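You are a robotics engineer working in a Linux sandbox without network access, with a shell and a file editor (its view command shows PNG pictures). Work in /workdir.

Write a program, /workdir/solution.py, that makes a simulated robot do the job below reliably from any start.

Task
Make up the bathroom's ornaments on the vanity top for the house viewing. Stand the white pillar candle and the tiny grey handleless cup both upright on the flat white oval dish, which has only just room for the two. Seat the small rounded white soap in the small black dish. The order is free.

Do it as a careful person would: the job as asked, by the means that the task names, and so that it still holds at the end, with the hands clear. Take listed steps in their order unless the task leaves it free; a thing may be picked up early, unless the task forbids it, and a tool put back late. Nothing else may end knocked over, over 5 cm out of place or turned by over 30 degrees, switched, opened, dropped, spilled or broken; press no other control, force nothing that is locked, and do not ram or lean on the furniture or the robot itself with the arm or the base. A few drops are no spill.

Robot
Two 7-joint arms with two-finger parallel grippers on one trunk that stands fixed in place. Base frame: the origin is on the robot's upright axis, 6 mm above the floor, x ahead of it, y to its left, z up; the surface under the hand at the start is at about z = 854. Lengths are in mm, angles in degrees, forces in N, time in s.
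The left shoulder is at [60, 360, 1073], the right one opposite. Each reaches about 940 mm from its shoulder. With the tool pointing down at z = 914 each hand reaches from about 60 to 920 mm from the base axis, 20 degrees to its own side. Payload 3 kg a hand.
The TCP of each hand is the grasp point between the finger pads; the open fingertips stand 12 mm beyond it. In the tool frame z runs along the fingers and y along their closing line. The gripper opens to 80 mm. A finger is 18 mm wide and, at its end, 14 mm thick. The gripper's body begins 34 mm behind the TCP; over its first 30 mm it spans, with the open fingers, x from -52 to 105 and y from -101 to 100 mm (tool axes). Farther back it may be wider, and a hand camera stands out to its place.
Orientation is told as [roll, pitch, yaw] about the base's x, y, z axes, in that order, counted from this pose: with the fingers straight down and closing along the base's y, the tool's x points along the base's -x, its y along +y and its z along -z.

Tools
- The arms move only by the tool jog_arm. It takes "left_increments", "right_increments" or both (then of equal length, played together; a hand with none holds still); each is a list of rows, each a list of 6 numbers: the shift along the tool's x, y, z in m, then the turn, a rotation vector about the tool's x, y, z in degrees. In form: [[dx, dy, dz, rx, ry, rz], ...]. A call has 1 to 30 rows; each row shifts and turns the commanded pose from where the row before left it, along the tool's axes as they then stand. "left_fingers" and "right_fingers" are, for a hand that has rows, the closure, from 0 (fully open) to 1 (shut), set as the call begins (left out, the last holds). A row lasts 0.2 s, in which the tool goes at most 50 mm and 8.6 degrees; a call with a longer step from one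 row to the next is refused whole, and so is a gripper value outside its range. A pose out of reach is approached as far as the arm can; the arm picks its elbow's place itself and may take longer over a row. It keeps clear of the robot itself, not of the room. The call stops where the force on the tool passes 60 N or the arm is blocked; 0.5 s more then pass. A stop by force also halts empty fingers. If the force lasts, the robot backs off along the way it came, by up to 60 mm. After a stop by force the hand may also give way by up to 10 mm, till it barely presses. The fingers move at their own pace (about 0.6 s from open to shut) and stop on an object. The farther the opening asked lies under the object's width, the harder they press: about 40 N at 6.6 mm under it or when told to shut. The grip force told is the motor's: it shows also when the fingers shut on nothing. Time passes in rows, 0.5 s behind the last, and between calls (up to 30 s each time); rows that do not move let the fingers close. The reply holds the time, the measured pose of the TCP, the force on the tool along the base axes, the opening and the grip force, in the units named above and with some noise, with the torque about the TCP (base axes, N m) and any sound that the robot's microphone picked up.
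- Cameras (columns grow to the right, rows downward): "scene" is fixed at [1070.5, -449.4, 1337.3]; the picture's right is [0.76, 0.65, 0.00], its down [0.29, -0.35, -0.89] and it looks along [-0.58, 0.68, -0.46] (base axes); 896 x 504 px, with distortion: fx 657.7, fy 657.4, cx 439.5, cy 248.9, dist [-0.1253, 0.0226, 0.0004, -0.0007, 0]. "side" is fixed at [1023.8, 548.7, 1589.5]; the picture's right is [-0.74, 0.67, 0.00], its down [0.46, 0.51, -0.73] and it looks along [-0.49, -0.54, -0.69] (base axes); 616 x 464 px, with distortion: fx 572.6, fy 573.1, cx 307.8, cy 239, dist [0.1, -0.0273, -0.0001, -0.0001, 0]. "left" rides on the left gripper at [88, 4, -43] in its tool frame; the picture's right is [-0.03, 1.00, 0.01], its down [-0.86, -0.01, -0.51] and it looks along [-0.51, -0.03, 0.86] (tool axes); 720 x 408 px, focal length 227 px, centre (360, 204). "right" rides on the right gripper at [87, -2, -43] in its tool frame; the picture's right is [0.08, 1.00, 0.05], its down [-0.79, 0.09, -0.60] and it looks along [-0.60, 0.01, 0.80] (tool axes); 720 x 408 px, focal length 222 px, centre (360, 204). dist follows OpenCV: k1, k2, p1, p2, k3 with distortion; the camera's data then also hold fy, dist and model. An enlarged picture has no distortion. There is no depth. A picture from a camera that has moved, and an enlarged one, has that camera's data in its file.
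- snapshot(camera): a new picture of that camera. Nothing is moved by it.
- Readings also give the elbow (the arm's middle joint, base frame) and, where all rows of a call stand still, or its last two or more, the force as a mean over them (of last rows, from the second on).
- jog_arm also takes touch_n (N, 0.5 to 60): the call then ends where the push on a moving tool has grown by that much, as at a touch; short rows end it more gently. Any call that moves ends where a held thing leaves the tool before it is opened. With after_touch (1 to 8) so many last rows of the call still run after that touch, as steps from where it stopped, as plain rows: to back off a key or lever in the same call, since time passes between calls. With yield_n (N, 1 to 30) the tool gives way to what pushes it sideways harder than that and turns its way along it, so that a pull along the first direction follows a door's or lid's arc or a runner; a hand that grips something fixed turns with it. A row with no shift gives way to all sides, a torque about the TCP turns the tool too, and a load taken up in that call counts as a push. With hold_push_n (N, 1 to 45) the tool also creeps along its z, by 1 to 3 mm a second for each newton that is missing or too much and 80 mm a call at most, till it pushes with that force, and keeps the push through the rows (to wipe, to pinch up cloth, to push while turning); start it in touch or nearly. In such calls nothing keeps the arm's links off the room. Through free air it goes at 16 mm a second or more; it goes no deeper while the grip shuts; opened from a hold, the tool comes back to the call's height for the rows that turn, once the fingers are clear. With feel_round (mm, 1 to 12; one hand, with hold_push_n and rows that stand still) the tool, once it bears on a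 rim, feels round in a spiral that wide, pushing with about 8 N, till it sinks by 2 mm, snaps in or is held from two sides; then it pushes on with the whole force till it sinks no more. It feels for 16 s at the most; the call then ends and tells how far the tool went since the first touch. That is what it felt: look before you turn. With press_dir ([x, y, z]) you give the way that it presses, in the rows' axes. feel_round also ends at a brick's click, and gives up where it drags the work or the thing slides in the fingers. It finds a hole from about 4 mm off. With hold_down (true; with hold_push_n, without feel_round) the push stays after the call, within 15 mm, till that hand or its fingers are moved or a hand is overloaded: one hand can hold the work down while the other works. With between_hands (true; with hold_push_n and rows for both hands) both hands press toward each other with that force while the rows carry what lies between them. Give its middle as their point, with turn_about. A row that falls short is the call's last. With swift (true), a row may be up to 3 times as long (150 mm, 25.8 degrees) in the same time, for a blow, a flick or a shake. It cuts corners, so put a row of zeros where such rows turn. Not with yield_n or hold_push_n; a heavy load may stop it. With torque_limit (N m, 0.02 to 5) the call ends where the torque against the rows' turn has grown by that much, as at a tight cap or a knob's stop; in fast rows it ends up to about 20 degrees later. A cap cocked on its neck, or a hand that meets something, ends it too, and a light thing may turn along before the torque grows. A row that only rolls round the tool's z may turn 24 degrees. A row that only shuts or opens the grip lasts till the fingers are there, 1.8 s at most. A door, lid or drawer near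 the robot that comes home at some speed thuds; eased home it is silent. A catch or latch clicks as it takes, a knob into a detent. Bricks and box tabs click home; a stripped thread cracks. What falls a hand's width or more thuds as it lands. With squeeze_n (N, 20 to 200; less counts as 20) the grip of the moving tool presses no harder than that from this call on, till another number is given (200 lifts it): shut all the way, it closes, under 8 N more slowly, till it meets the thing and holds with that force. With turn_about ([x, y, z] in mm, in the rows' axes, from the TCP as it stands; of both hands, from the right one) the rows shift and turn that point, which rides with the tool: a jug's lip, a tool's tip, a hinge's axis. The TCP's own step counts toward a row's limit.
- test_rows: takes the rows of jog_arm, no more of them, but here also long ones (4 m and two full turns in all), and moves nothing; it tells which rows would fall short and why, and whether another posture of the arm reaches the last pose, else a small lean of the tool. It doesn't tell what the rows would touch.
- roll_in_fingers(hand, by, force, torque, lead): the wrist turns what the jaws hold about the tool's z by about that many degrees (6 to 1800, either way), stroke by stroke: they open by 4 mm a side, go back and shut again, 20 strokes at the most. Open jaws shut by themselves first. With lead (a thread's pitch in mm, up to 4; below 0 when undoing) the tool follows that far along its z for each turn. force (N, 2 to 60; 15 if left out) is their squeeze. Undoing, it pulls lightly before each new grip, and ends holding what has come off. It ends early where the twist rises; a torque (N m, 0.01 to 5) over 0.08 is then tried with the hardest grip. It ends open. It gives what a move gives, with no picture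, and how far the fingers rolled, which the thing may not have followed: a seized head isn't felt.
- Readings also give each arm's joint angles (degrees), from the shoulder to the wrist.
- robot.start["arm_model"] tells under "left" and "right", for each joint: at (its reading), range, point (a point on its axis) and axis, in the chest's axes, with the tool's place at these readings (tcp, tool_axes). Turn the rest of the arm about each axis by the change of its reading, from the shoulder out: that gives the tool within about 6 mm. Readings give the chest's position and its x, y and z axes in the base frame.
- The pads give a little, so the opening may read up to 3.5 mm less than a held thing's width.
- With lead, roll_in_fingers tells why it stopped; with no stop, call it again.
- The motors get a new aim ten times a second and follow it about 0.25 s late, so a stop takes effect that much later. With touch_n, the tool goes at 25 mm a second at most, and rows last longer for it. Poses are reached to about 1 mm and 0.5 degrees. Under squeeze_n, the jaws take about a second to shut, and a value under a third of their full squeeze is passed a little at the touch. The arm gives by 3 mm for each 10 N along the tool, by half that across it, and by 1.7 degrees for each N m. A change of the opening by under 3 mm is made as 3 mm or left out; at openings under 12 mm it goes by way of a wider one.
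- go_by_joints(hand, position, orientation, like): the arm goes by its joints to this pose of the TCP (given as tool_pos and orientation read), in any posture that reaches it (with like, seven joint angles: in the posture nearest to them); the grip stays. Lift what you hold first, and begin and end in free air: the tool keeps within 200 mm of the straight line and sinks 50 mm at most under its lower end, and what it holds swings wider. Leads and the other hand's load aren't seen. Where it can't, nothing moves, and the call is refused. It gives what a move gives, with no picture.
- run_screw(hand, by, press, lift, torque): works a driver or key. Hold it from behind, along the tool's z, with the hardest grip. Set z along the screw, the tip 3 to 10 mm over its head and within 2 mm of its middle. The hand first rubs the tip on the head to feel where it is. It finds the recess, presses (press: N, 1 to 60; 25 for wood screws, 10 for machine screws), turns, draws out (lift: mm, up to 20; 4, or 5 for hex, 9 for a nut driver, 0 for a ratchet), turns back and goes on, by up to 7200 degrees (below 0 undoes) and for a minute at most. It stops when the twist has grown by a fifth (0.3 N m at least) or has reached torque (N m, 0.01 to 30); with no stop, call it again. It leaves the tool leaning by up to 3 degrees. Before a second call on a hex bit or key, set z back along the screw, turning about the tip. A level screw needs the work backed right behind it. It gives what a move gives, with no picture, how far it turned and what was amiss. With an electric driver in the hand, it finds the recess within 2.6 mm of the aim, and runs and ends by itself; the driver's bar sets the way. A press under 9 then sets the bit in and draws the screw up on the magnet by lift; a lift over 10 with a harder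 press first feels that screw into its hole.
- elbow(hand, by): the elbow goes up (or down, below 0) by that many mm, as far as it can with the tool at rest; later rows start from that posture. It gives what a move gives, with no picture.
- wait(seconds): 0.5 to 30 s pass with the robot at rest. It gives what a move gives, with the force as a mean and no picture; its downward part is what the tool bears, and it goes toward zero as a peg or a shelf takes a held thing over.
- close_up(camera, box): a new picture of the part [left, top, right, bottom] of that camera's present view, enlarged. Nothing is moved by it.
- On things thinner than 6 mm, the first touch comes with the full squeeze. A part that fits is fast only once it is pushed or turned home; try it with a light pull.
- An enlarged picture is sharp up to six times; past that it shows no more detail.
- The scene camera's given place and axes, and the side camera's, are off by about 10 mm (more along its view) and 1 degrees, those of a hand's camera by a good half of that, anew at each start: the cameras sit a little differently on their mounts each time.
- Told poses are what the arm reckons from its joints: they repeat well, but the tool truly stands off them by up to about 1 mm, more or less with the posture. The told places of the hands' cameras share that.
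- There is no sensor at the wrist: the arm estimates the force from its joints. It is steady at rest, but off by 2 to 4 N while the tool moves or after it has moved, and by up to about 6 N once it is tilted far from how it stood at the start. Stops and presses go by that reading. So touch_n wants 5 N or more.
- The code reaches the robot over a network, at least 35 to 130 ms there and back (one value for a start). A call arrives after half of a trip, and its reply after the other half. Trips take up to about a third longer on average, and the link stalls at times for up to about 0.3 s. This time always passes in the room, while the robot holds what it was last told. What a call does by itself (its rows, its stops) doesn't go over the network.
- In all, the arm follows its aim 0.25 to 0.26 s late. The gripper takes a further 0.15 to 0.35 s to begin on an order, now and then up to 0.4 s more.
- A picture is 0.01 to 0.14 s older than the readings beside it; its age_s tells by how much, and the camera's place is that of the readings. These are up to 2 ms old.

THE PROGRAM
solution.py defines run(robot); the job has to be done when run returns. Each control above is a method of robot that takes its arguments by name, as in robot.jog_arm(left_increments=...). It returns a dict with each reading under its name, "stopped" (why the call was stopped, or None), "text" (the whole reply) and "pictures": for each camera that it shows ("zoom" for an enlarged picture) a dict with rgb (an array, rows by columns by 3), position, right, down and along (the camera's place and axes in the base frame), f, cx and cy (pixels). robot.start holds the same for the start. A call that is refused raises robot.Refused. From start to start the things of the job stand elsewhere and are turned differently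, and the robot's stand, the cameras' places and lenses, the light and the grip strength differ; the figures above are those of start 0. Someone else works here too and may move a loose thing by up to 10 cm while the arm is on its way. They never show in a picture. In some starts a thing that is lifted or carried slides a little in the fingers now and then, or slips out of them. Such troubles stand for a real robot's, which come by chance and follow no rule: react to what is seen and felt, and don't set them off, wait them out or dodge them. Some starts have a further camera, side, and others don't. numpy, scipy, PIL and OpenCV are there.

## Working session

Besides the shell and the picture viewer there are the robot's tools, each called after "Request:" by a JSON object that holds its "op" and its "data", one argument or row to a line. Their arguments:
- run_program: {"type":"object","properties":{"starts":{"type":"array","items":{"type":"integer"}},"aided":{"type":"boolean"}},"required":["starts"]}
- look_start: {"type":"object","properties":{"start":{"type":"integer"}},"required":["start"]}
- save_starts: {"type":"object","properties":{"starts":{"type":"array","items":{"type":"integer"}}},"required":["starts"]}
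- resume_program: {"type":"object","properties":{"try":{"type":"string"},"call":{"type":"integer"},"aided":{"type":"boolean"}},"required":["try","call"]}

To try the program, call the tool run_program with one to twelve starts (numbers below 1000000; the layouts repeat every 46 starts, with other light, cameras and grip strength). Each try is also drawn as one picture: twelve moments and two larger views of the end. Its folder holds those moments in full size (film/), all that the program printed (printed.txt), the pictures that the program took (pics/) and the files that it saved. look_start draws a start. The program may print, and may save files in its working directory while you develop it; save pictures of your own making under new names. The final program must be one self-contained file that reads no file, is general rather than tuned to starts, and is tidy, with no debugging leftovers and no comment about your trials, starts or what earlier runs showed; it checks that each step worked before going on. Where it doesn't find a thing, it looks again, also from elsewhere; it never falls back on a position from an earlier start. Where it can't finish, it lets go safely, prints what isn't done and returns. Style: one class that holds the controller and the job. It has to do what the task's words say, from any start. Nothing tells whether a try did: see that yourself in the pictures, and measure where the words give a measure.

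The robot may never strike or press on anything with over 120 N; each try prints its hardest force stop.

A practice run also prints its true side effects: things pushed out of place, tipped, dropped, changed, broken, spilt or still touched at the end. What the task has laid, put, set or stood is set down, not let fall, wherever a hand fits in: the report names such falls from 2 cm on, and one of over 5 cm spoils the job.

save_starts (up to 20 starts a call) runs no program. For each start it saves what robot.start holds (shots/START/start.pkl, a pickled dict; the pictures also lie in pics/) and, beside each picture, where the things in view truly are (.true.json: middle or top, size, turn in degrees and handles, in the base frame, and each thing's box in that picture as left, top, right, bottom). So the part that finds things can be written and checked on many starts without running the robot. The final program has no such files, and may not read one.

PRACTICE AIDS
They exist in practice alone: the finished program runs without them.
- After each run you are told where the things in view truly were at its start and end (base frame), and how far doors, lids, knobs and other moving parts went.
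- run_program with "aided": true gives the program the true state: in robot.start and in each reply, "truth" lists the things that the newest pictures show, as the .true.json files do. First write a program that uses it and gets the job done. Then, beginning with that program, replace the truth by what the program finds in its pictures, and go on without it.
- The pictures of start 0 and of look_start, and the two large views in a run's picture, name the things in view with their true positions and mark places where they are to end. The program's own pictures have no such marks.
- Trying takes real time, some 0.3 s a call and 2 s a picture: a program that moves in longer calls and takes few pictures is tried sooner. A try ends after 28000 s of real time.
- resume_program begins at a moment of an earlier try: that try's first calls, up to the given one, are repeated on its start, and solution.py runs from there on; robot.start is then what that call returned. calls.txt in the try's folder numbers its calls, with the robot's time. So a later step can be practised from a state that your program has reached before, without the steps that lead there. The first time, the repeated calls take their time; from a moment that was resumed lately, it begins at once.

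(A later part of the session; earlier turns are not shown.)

```bash
cd /workdir; cat > dev/p1.py <<'E'
import numpy as np, cv2, pickle, glob, sys, time
from scipy.spatial.transform import Rotation as Rot
from scipy.optimize import least_squares
from types import SimpleNamespace as NS
X0,Y0,NX,NY=380,-700,760,1400
def load(run):
    log=pickle.load(open(run+'/log.pkl','rb')); files=iter(sorted(glob.glob(run+'/pics/*_zoom.png')))
    views=[];truth={}
    for e in log:
        for p in e['pics']: p['rgb']=cv2.imread(next(files))[...,::-1]
        truth.update(e['truth'])
        views.append(NS(hand=e['hand'],pics=e['pics'],fix=np.zeros(6),read=e['read']))
    return views,truth
def told(p): return np.array(p['position']),Rot.from_matrix(np.c_[p['right'],p['down'],p['along']]).as_matrix()
def cam(p,fix):
    c,R=told(p); return c+R@fix[:3],R@Rot.from_rotvec(fix[3:6],degrees=True).as_matrix()
def K(p): return np.array([[p['f'],0,p['cx']-.5],[0,p['f'],p['cy']-.5],[0,0,1]])
def ortho(v,z):
    acc=np.zeros((NX,NY),np.float32); w=acc.copy()
    for p in v.pics:
        c,R=cam(p,v.fix)
        H=K(p)@R.T@np.array([[0,1,X0-c[0]],[1,0,Y0-c[1]],[0,0,z-c[2]]])
        g=cv2.GaussianBlur(np.log(p['rgb'].mean(2,dtype=np.float32)+8),(0,0),0.7)
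        o=cv2.warpPerspective(g,H,(NY,NX),flags=cv2.INTER_LINEAR|cv2.WARP_INVERSE_MAP,borderMode=cv2.BORDER_REPLICATE)
        m=cv2.warpPerspective(np.ones_like(g),H,(NY,NX),flags=cv2.INTER_NEAREST|cv2.WARP_INVERSE_MAP)
        m*=(H[2,0]*np.arange(NY)[None]+H[2,1]*np.arange(NX)[:,None]+H[2,2])>0
        b=cv2.GaussianBlur(o,(0,0),.6)-cv2.GaussianBlur(o,(0,0),2.)
        acc+=b*m; w+=m
    v.tex=acc/np.maximum(w,1); v.valid=w>0
def norm(t,s=4,e=.004): return t/np.sqrt(cv2.GaussianBlur(t*t,(0,0),s)+e*e)
def matches(a,b,va,vb,reach,step=70,h=24):
    out=[]
    for r in range(h+reach,NX-h-reach,step):
        for c in range(h+reach,NY-h-reach,step):
            if not(va[r-h:r+h,c-h:c+h].all() and vb[r-h:r+h,c-h:c+h].all()): continue
            s=cv2.matchTemplate(b[r-h-reach:r+h+reach,c-h-reach:c+h+reach],a[r-h:r+h,c-h:c+h],cv2.TM_CCORR_NORMED)
            i,j=np.unravel_index(s.argmax(),s.shape); m=s[i,j]
            if m<.35 or min(i,j)<1 or max(i,j)>=2*reach: continue
            di=.5*(s[i-1,j]-s[i+1,j])/(s[i-1,j]-2*m+s[i+1,j]); dj=.5*(s[i,j-1]-s[i,j+1])/(s[i,j-1]-2*m+s[i,j+1])
            s[max(0,i-4):i+5,max(0,j-4):j+5]=0
            if s.max()>.5*m: continue
            out.append((r+X0-.5,c+Y0-.5,r+X0-.5+i+di-reach,c+Y0-.5+j+dj-reach,m))
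    return np.array(out).reshape(-1,5)
def calibrate(views,z=860.,verbose=True):
    n=len(views); x=np.zeros(15+6*n); x[12]=z
    hi=np.array([v.hand=='left' for v in views],int)
    C=np.array([told(v.pics[1])[0] for v in views]); Rs=np.array([told(v.pics[1])[1] for v in views])
    for reach in (40,6):
        t=time.time()
        for v in views: ortho(v,x[12]); v.n=norm(v.tex)
        I=[];J=[];A=[];B=[];ms=[]
        for i in range(n):
            for j in range(i):
                if np.linalg.norm(C[i]-C[j])>400: continue
                m=matches(views[i].n,views[j].n,views[i].valid,views[j].valid,reach,90)
                for k,L,col in((i,A,0),(j,B,2)):
                    c,R=cam(views[k].pics[1],views[k].fix); L.append((np.c_[m[:,col:col+2],np.full(len(m),x[12])]-c)@R)
                I+=[i]*len(m);J+=[j]*len(m); ms+=list(m[:,4])
        I,J,A,B=np.array(I),np.array(J),np.vstack(A),np.vstack(B)
        def fixes(x): return x[:12].reshape(2,6)[hi]+x[15:].reshape(n,6)
        def gap(x):
            F=fixes(x); c=C+np.einsum('nij,nj->ni',Rs,F[:,:3]); R=Rs@Rot.from_rotvec(F[:,3:],degrees=True).as_matrix()
            R=R*np.c_[np.ones((n,2)),1+x[13:15][hi]/100][:,None,:]
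            def hit(I,A):
                d=np.einsum('nij,nj->ni',R[I],A); return c[I,:2]+d[:,:2]*((x[12]-c[I,2])/d[:,2])[:,None]
            return hit(I,A)-hit(J,B)
        w=np.ones(len(I))
        for s in (8,3,1,.5,.3):
            def res(x): return np.r_[(gap(x)*w[:,None]).ravel()/.3,x[:12]/np.tile([6]*3+[.6]*3,2),x[13:15]/FS,x[15:]/np.tile([.5]*3+[.06]*3,n)]
            for it in range(2):
                r0=res(x); Jm=np.array([(res(x+1e-3*e)-r0)/1e-3 for e in np.eye(len(x))]).T
                x=x-np.linalg.solve(Jm.T@Jm,Jm.T@r0)
            e=np.linalg.norm(gap(x),axis=1); w=1/(1+(e/s)**2)
        for v,f in zip(views,fixes(x)): v.fix=f
        if verbose: print(len(I),'ncc',np.median(ms).round(2),'err',np.percentile(e,[50,75,90]).round(2),x[:15].round(2),'perview',x[15:].reshape(n,6).std(0).round(3),round(time.time()-t,1))
    for v in views: ortho(v,x[12]); v.n=norm(v.tex)
    return x[12]
FS=1.
if __name__=='__main__':
    np.set_printoptions(suppress=True,linewidth=200)
    for s in sys.argv[1:]:
        views,truth=load(s)
        print(np.round([np.linalg.norm(v.pics[0]['position']-v.pics[-1]['position']) for v in views],1))
        z=calibrate(views); print(truth['pillar candle']['foot_top_z'])
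    cv2.imwrite('dev/m1.jpg',np.vstack([np.clip(128+views[k].tex*3000,0,255) for k in (2,14)]))
E
python3 dev/p1.py runs/003_start{0,1,4,17}
```

```text
[0.2 0.  0.2 0.1 0.1 0.1 0.1 0.1 0.7 0.2 0.  0.1 0.1 0.  0.2 0.1 0.3 0.6]
1024 ncc 0.76 err [0.1  0.18 0.32] [ -3.8    1.1    2.7   -0.16  -0.27   0.28  -4.85  -0.42   2.14   0.49  -0.02  -0.06 855.07  -0.05   0.04] perview [0.224 0.222 0.269 0.064 0.08  0.045] 2.8
1086 ncc 0.8 err [0.08 0.15 0.34] [ -3.78   0.95   2.6   -0.17  -0.27   0.28  -4.77  -0.48   1.96   0.48  -0.03  -0.07 854.93   0.     0.08] perview [0.276 0.244 0.241 0.068 0.088 0.044] 2.9
[854.0, 931.0]
[0.4 0.  0.2 0.  0.3 0.  0.1 0.  0.2 0.  0.1 0.  0.1 0.1 0.3 0.1 0.8 0.1]
1228 ncc 0.82 err [0.07 0.12 0.35] [ -3.37  -1.03  -0.94   0.01   0.12  -0.52  -0.64  -1.39   1.66   0.25   0.35   0.02 869.85  -0.04  -0.02] perview [0.146 0.107 0.108 0.032 0.021 0.016] 2.6
1212 ncc 0.89 err [0.05 0.08 0.18] [ -3.36  -1.12  -0.85   0.01   0.12  -0.52  -0.67  -1.44   1.76   0.25   0.35   0.02 869.7   -0.01  -0.01] perview [0.156 0.116 0.106 0.033 0.02  0.016] 2.9
[869.0, 946.0]
[0.1 0.1 0.2 0.  0.1 0.  0.2 0.  0.4 0.  0.2 0.1 0.1 0.  0.3 0.  0.2 0.1]
1205 ncc 0.76 err [0.08 0.14 0.3 ] [ -4.76  -1.9    7.89   0.51  -0.55  -0.08   1.79  -1.67   0.86  -0.31  -0.26   0.1  862.29   0.03   0.04] perview [0.103 0.133 0.103 0.014 0.013 0.008] 2.7
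1196 ncc 0.84 err [0.04 0.08 0.19] [ -4.72  -1.84   7.64   0.51  -0.55  -0.07   1.8   -1.51   1.03  -0.29  -0.26   0.1  862.42   0.03  -0.04] perview [0.105 0.121 0.11  0.013 0.016 0.009] 3.1
[862.0, 939.0]
[0.2 0.  0.2 0.1 0.5 0.1 0.2 0.  0.5 0.2 0.1 0.  0.1 0.  0.1 0.1 0.2 0. ]
1017 ncc 0.81 err [0.07 0.11 0.25] [ -9.5   -3.88   5.32   0.06   0.08   0.06  -1.76   3.55   5.36   0.43   0.03   0.23 860.56  -0.01  -0.02] perview [0.121 0.116 0.121 0.019 0.031 0.021] 2.5
854 ncc 0.89 err [0.04 0.07 0.14] [ -9.49  -3.88   5.22   0.06   0.08   0.07  -1.77   3.56   5.19   0.43   0.03   0.23 860.59   0.01   0.03] perview [0.103 0.112 0.126 0.022 0.031 0.022] 2.8
[860.0, 937.0][ WARN:0@35.022] global loadsave.cpp:1063 imwrite_ Unsupported depth image for selected encoder is fallbacked to CV_8U.
```

View /workdir/dev/m1.jpg

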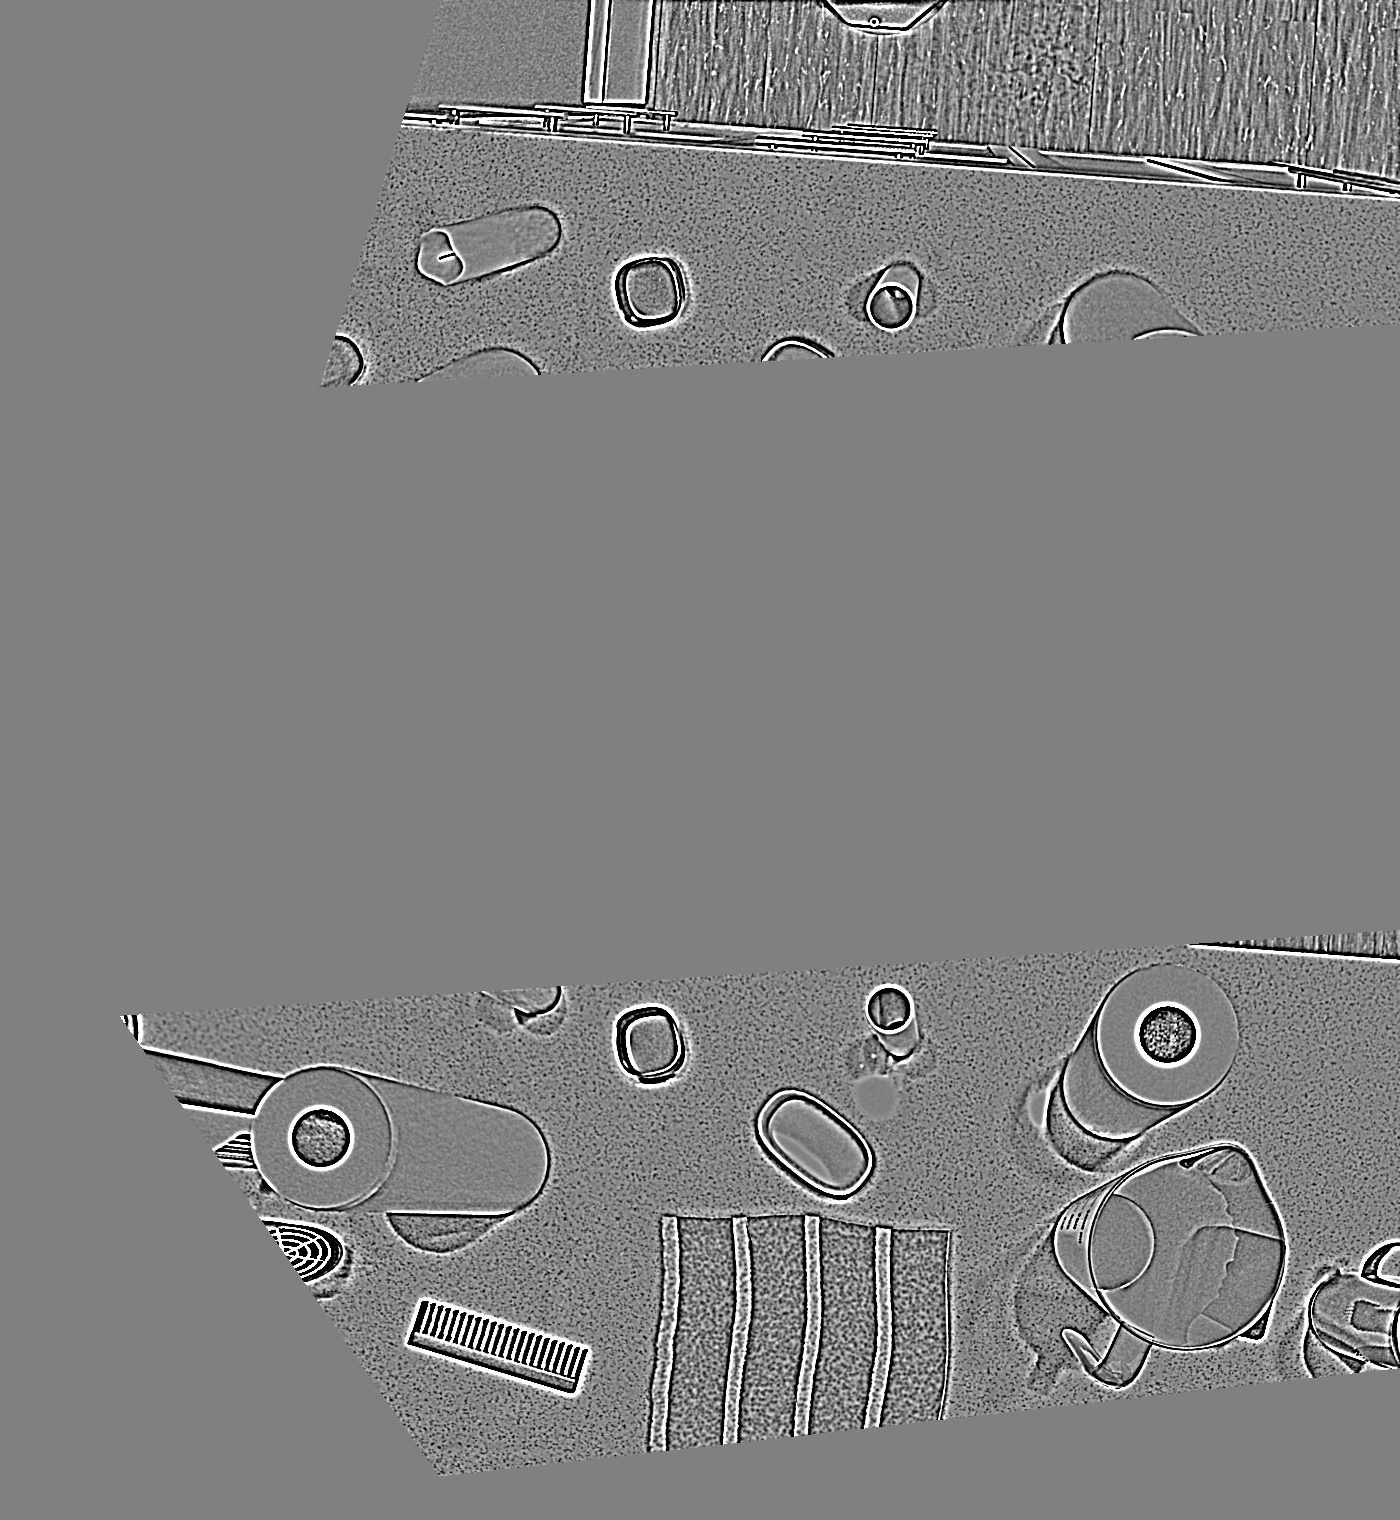

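```bash
cd /workdir; cat > dev/p2.py <<'E'
from p1 import *
import p1,os
p1.FS=.001
G=lambda a,s: cv2.GaussianBlur(a,(0,0),s)
def ortho2(v,z):
    rgb=np.zeros((NX,NY,3),np.float32); tex=np.zeros((NX,NY),np.float32); valid=np.zeros((NX,NY),bool)
    for p in v.pics:
        c,R=cam(p,v.fix)
        H=K(p)@R.T@np.array([[0,1,X0-c[0]],[1,0,Y0-c[1]],[0,0,z-c[2]]])
        g=G(p['rgb'].astype(np.float32),0.6)
        o=cv2.warpPerspective(g,H,(NY,NX),flags=cv2.INTER_LINEAR|cv2.WARP_INVERSE_MAP,borderMode=cv2.BORDER_REPLICATE)
        m=cv2.warpPerspective(np.ones(g.shape[:2],np.uint8),H,(NY,NX),flags=cv2.INTER_NEAREST|cv2.WARP_INVERSE_MAP)>0
        m&=(H[2,0]*np.arange(NY)[None]+H[2,1]*np.arange(NX)[:,None]+H[2,2])>0
        rgb[m]=o[m]; valid|=m
    l=np.log(rgb.mean(2)+8)
    v.tex=np.clip(l-cv2.medianBlur(cv2.medianBlur(l,5),5),-.12,.06)*valid; v.tex-=G(v.tex,2.5); v.valid=valid; v.rgb=rgb; v.c=c
if __name__=='__main__':
    run=sys.argv[1]
    views,truth=load(run)
    if os.path.exists(run+'/cal.pkl'):
        z,F=pickle.load(open(run+'/cal.pkl','rb'))
        for v,f in zip(views,F): v.fix=f
    else:
        z=calibrate(views); pickle.dump((z,[v.fix for v in views]),open(run+'/cal.pkl','wb'))
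    for v in views: ortho2(v,z); v.w=v.valid/(1+(G(v.tex**2,2)/.025**2)**2).astype(np.float32)
    print([round(float(np.median(G(v.tex**2,3)[v.valid])**.5),4) for v in views])
    for it in range(3):
        S=sum(v.w*v.tex for v in views); W=sum(v.w for v in views)
        for v in views:
            ref=(S-v.w*v.tex)/(W-v.w+.2)
            a,b,c=G(v.tex*ref,2),G(v.tex**2,2),G(ref**2,2)
            v.ncc=2*a/(b+c+2*.004**2)
        for v in views: v.w=np.clip((v.ncc-.2)/.4,0,1)*v.valid
    k=int(sys.argv[2]); v=views[k]
    cv2.imwrite('dev/m1.jpg',np.vstack([v.rgb[100:600,:,::-1]]+[np.clip(a[100:600],0,255)[...,None].repeat(3,2) for a in (v.ncc*255,W*40)]).astype(np.uint8))
E
cd dev; cd ..; PYTHONPATH=dev python3 dev/p2.py runs/003_start4 16
```

```text
Traceback (most recent call last):
  File "/workdir/dev/p2.py", line 1, in <module>
    from p1 import *
  File "/workdir/dev/p1.py", line 1, in <module>
    import numpy as np, cv2, pickle, glob, sys, time
ModuleNotFoundError: No module named 'cv2'
```

View /workdir/dev/m1.jpg

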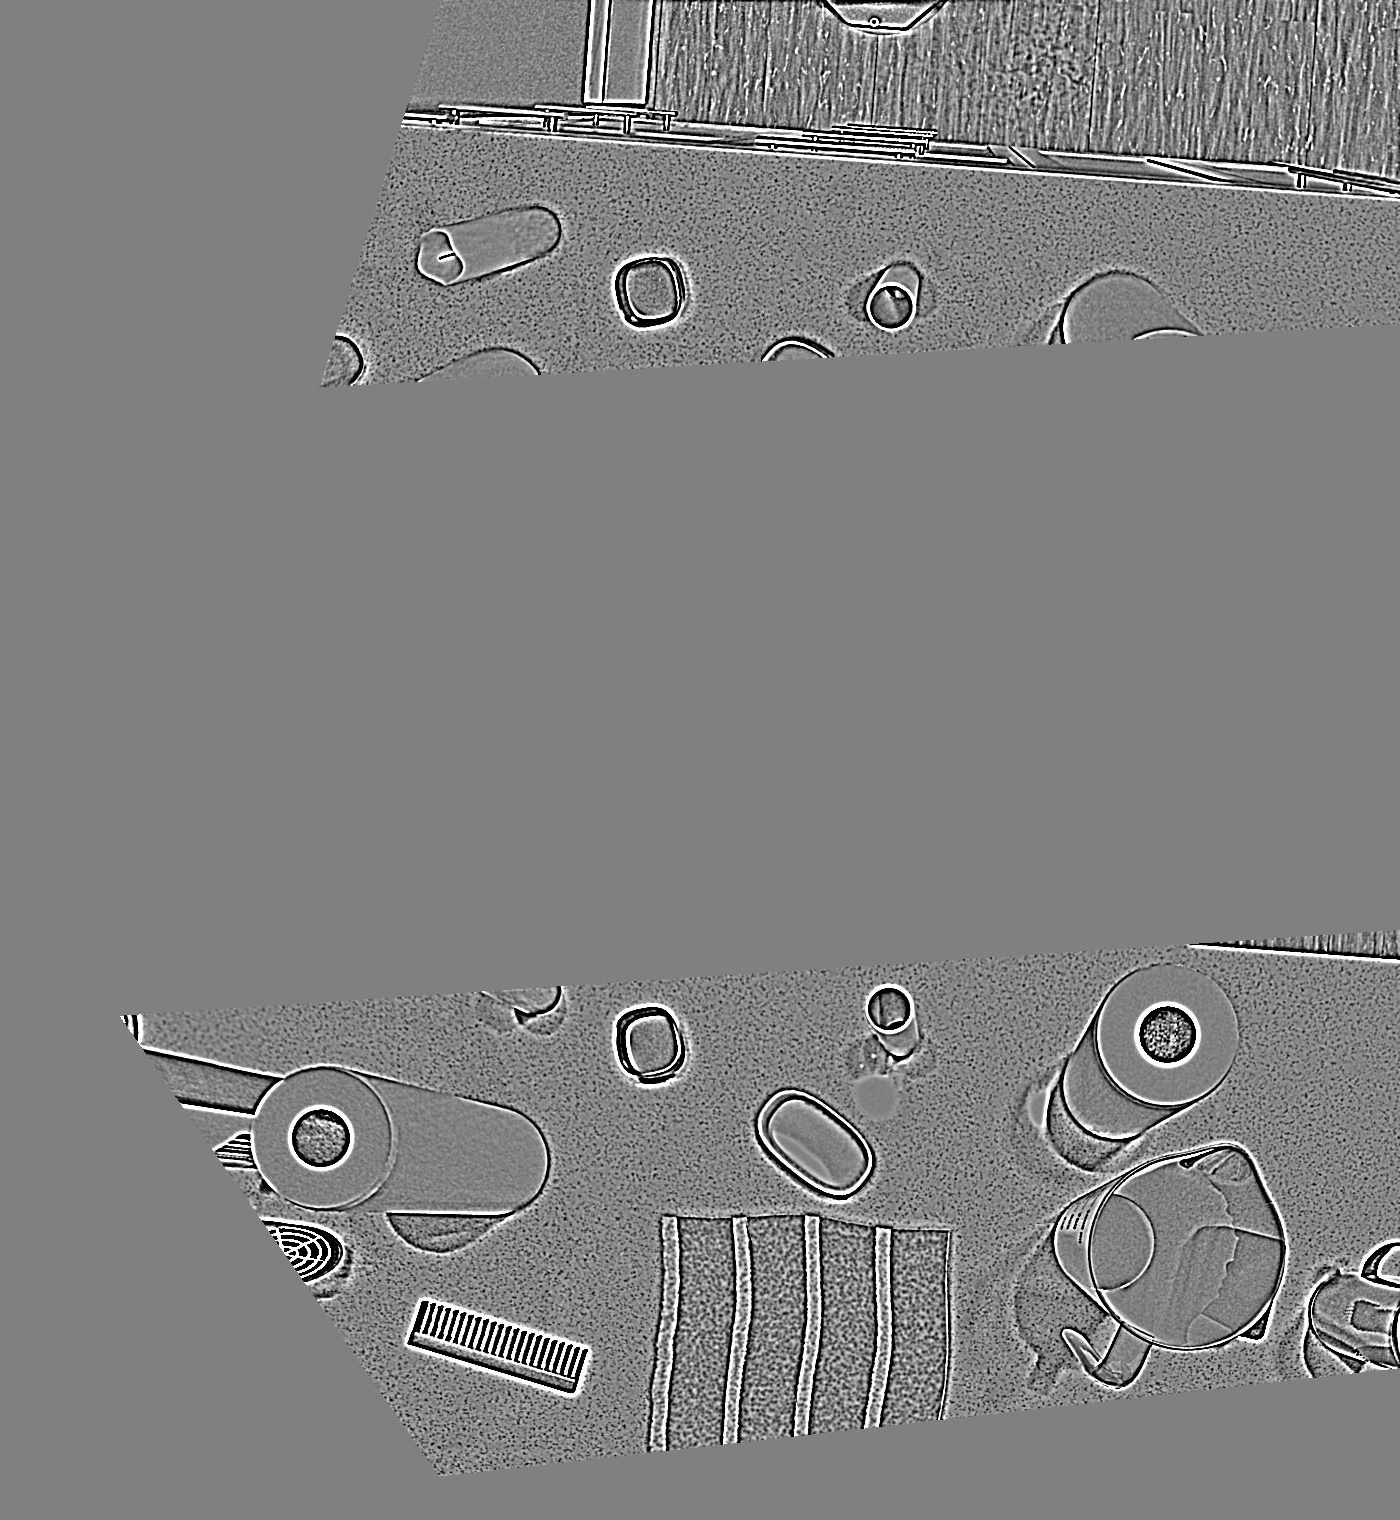

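```bash
cd /workdir; rm dev/m1.jpg; python3 dev/p2.py runs/003_start4 16
```

```text
1205 ncc 0.76 err [0.08 0.14 0.3 ] [-4.7500e+00 -1.8700e+00  8.0000e+00  5.2000e-01 -5.5000e-01 -8.0000e-02
  1.7800e+00 -1.6300e+00  1.0300e+00 -3.0000e-01 -2.6000e-01  1.0000e-01
  8.6229e+02  0.0000e+00  0.0000e+00] perview [0.102 0.132 0.106 0.014 0.013 0.009] 2.7
1188 ncc 0.84 err [0.04 0.08 0.19] [-4.7100e+00 -1.8100e+00  7.7900e+00  5.2000e-01 -5.5000e-01 -7.0000e-02
  1.8000e+00 -1.5400e+00  9.3000e-01 -3.0000e-01 -2.7000e-01  1.0000e-01
  8.6242e+02  0.0000e+00 -0.0000e+00] perview [0.106 0.118 0.109 0.013 0.017 0.009] 3.0
[0.0126, 0.0101, 0.014, 0.0124, 0.0122, 0.011, 0.0139, 0.0123, 0.0138, 0.0129, 0.0138, 0.0134, 0.0145, 0.0144, 0.014, 0.0139, 0.0146, 0.0142]
```

View /workdir/dev/m1.jpg

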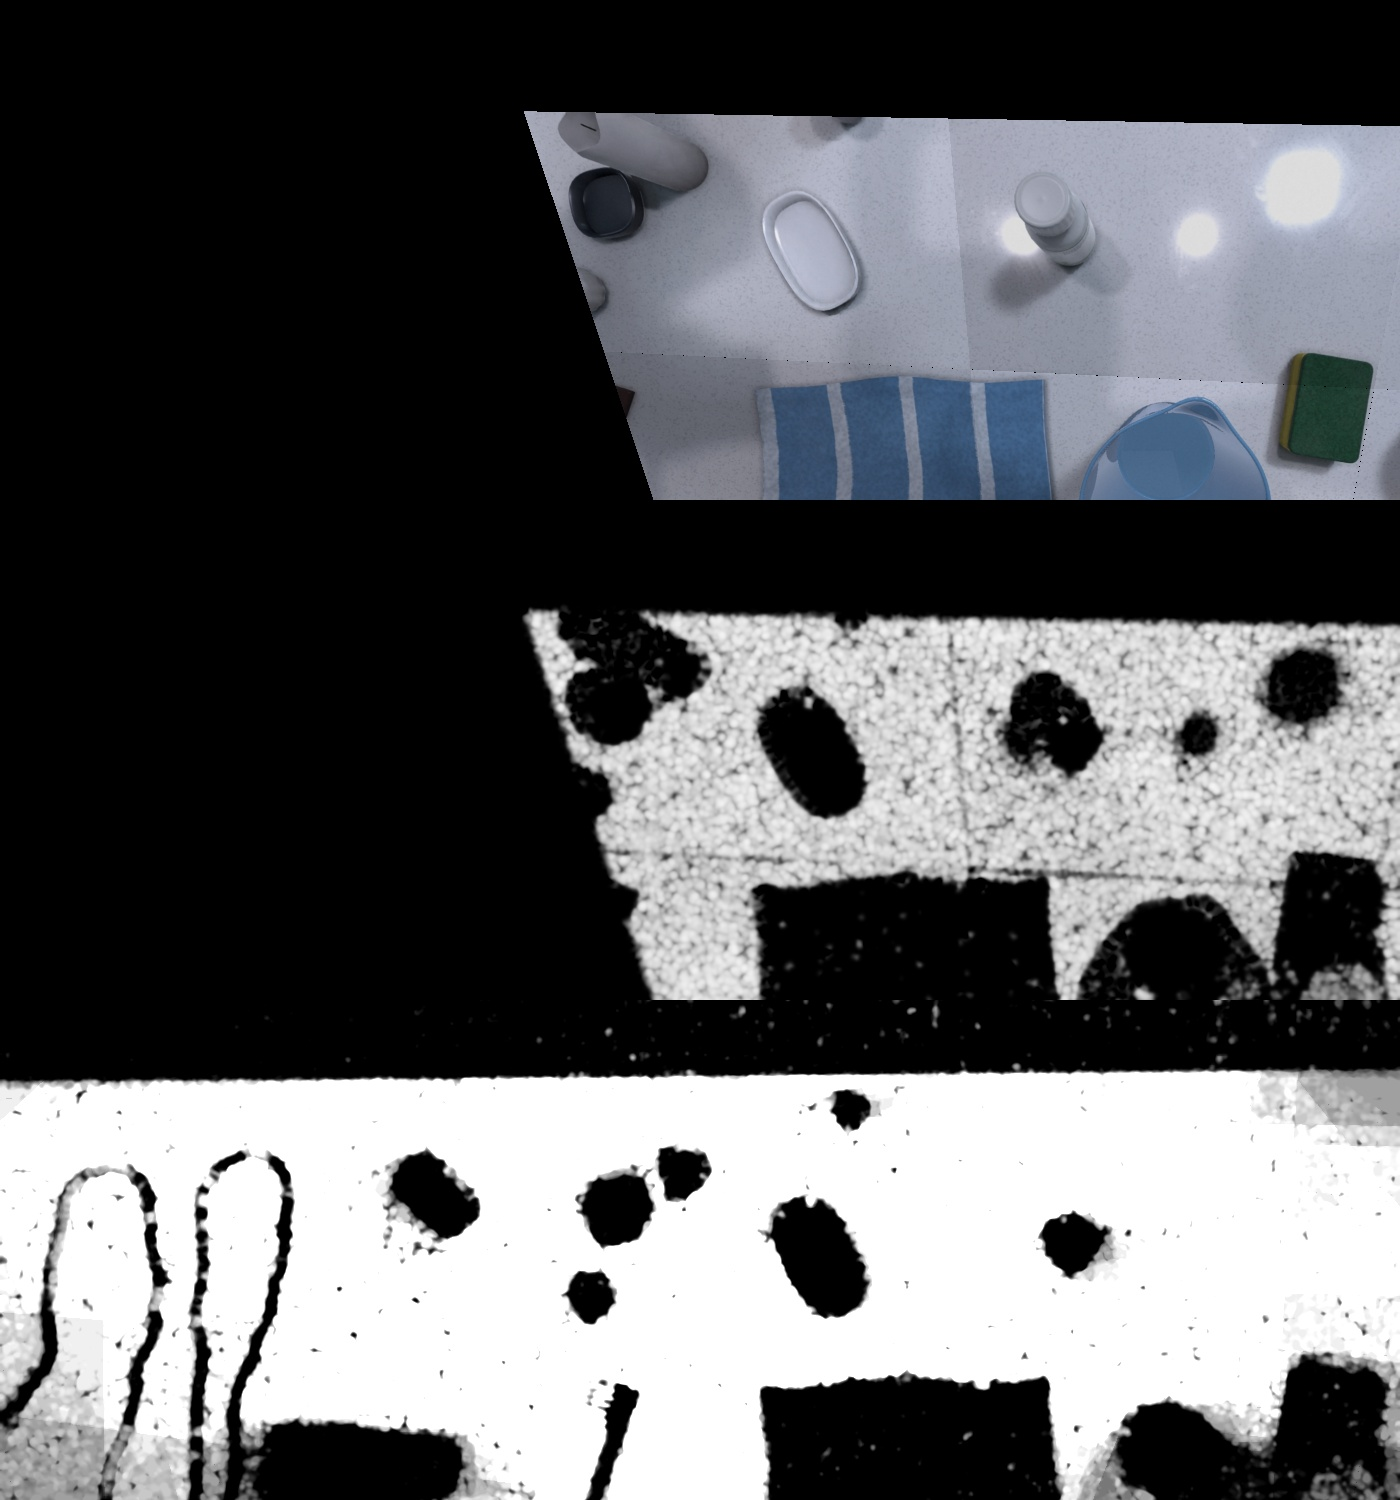

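```bash
cd /workdir; cat > dev/p3.py <<'E'
from p2 import *
rows=[]
for run in sys.argv[1:]:
    views,truth=load(run)
    z=calibrate(views,verbose=False); out=[]
    for d in (3,4,5,6,7,8):
        for v in views: ortho2(v,z+d); v.w=v.valid/(1+(G(v.tex**2,2)/.025**2)**2).astype(np.float32)
        for it in range(3):
            S=sum(v.w*v.tex for v in views); W=sum(v.w for v in views)
            for v in views:
                ref=(S-v.w*v.tex)/(W-v.w+.2)
                a,b,c=G(v.tex*ref,3),G(v.tex**2,3),G(ref**2,3)
                v.ncc=2*a/(b+c+2*.004**2)
            for v in views: v.w=np.clip((v.ncc-.2)/.4,0,1)*v.valid
        out.append(cv2.resize(np.clip(255*sum(v.ncc*v.valid for v in views)/(sum(v.valid for v in views)+.01),0,255)[360:,550:1100],None,fx=.4,fy=.4,interpolation=cv2.INTER_AREA))
    rows.append(np.hstack(out))
cv2.imwrite('dev/m1.jpg',np.vstack(rows).astype(np.uint8))
E
rm dev/m1.jpg; python3 dev/p3.py runs/003_start{0,1,4}
```

```text
(no output)
```

View /workdir/dev/m1.jpg

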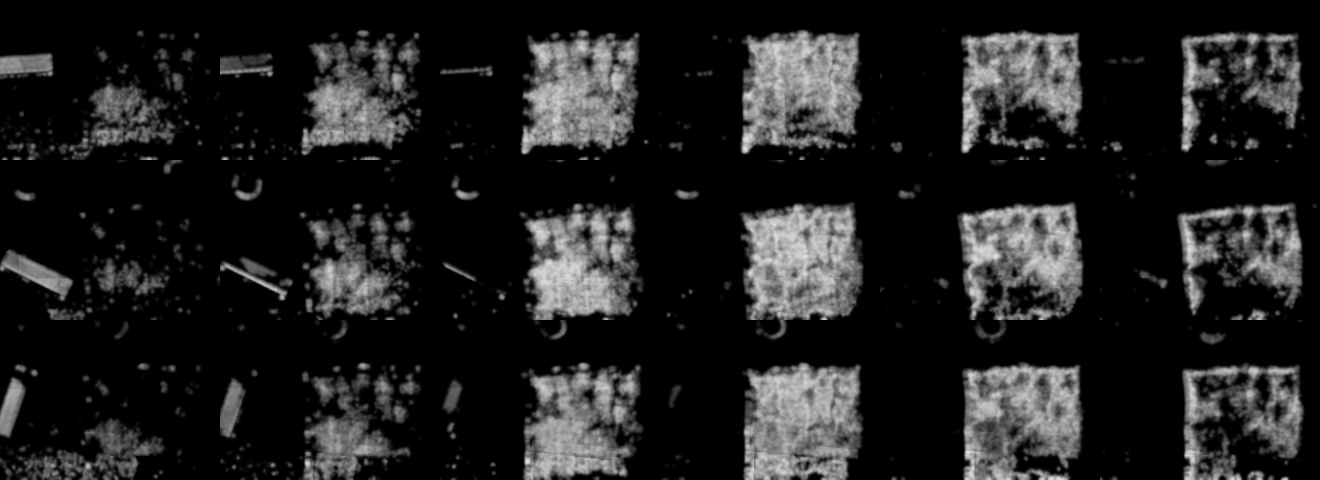

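```bash
cd /workdir; cat > dev/p4.py <<'E'
from p2 import *
# thing-aligned rectified crops, averaged over views, at a given height
spec=[('oval candle dish',11.5),('oval candle dish',4),('small soap dish',11.5),('votive cup',52),('votive cup',1),('pillar candle',1),('pillar candle',70),('guest soap',19)]
acc=[[] for _ in spec]; top=[[] for _ in spec]
for run in sys.argv[1:]:
    views,truth=load(run); z=calibrate(views,verbose=False)
    for k,(n,h) in enumerate(spec):
        t=truth[n]; a=np.radians(t['yaw']); s=.25; L=[];best=(1e9,None)
        W=520 if 'oval' in n else 320
        A=np.array([[np.cos(a),-np.sin(a)],[np.sin(a),np.cos(a)]])*s; o=np.array(t['centre'][:2])-A@[W/2,160]
        for v in views:
            for p in v.pics:
                c,R=cam(p,v.fix); H=K(p)@R.T@np.array([[*A[0],o[0]-c[0]],[*A[1],o[1]-c[1]],[0,0,z+h-c[2]]])
                im=cv2.warpPerspective(p['rgb'].mean(2,dtype=np.float32)+1,H,(W,320),flags=cv2.INTER_CUBIC|cv2.WARP_INVERSE_MAP)
                if (im>0).mean()>.99: L.append(im/np.median(im[:10]))
        if L: acc[k].append(np.mean(L,0))
def show(k,i):
    im=acc[k][i]; lo,hi=np.percentile(im,[.5,99.5]); im=cv2.cvtColor(np.clip((im-lo)/(hi-lo)*255,0,255).astype(np.uint8),cv2.COLOR_GRAY2BGR)
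    W=im.shape[1]
    for x in range(-6,7):
        for y in range(-3,4): cv2.circle(im,(W//2+40*x,160+40*y),1,(0,0,255),-1)
    return im
cv2.imwrite('dev/m1.jpg',np.vstack([np.hstack([show(0,0),show(2,0),show(3,0),show(4,0)]),np.hstack([show(1,0),show(5,0),show(6,0),show(7,0)])]))
E
rm dev/m1.jpg; python3 dev/p4.py runs/003_start4
```

```text
(no output)
```

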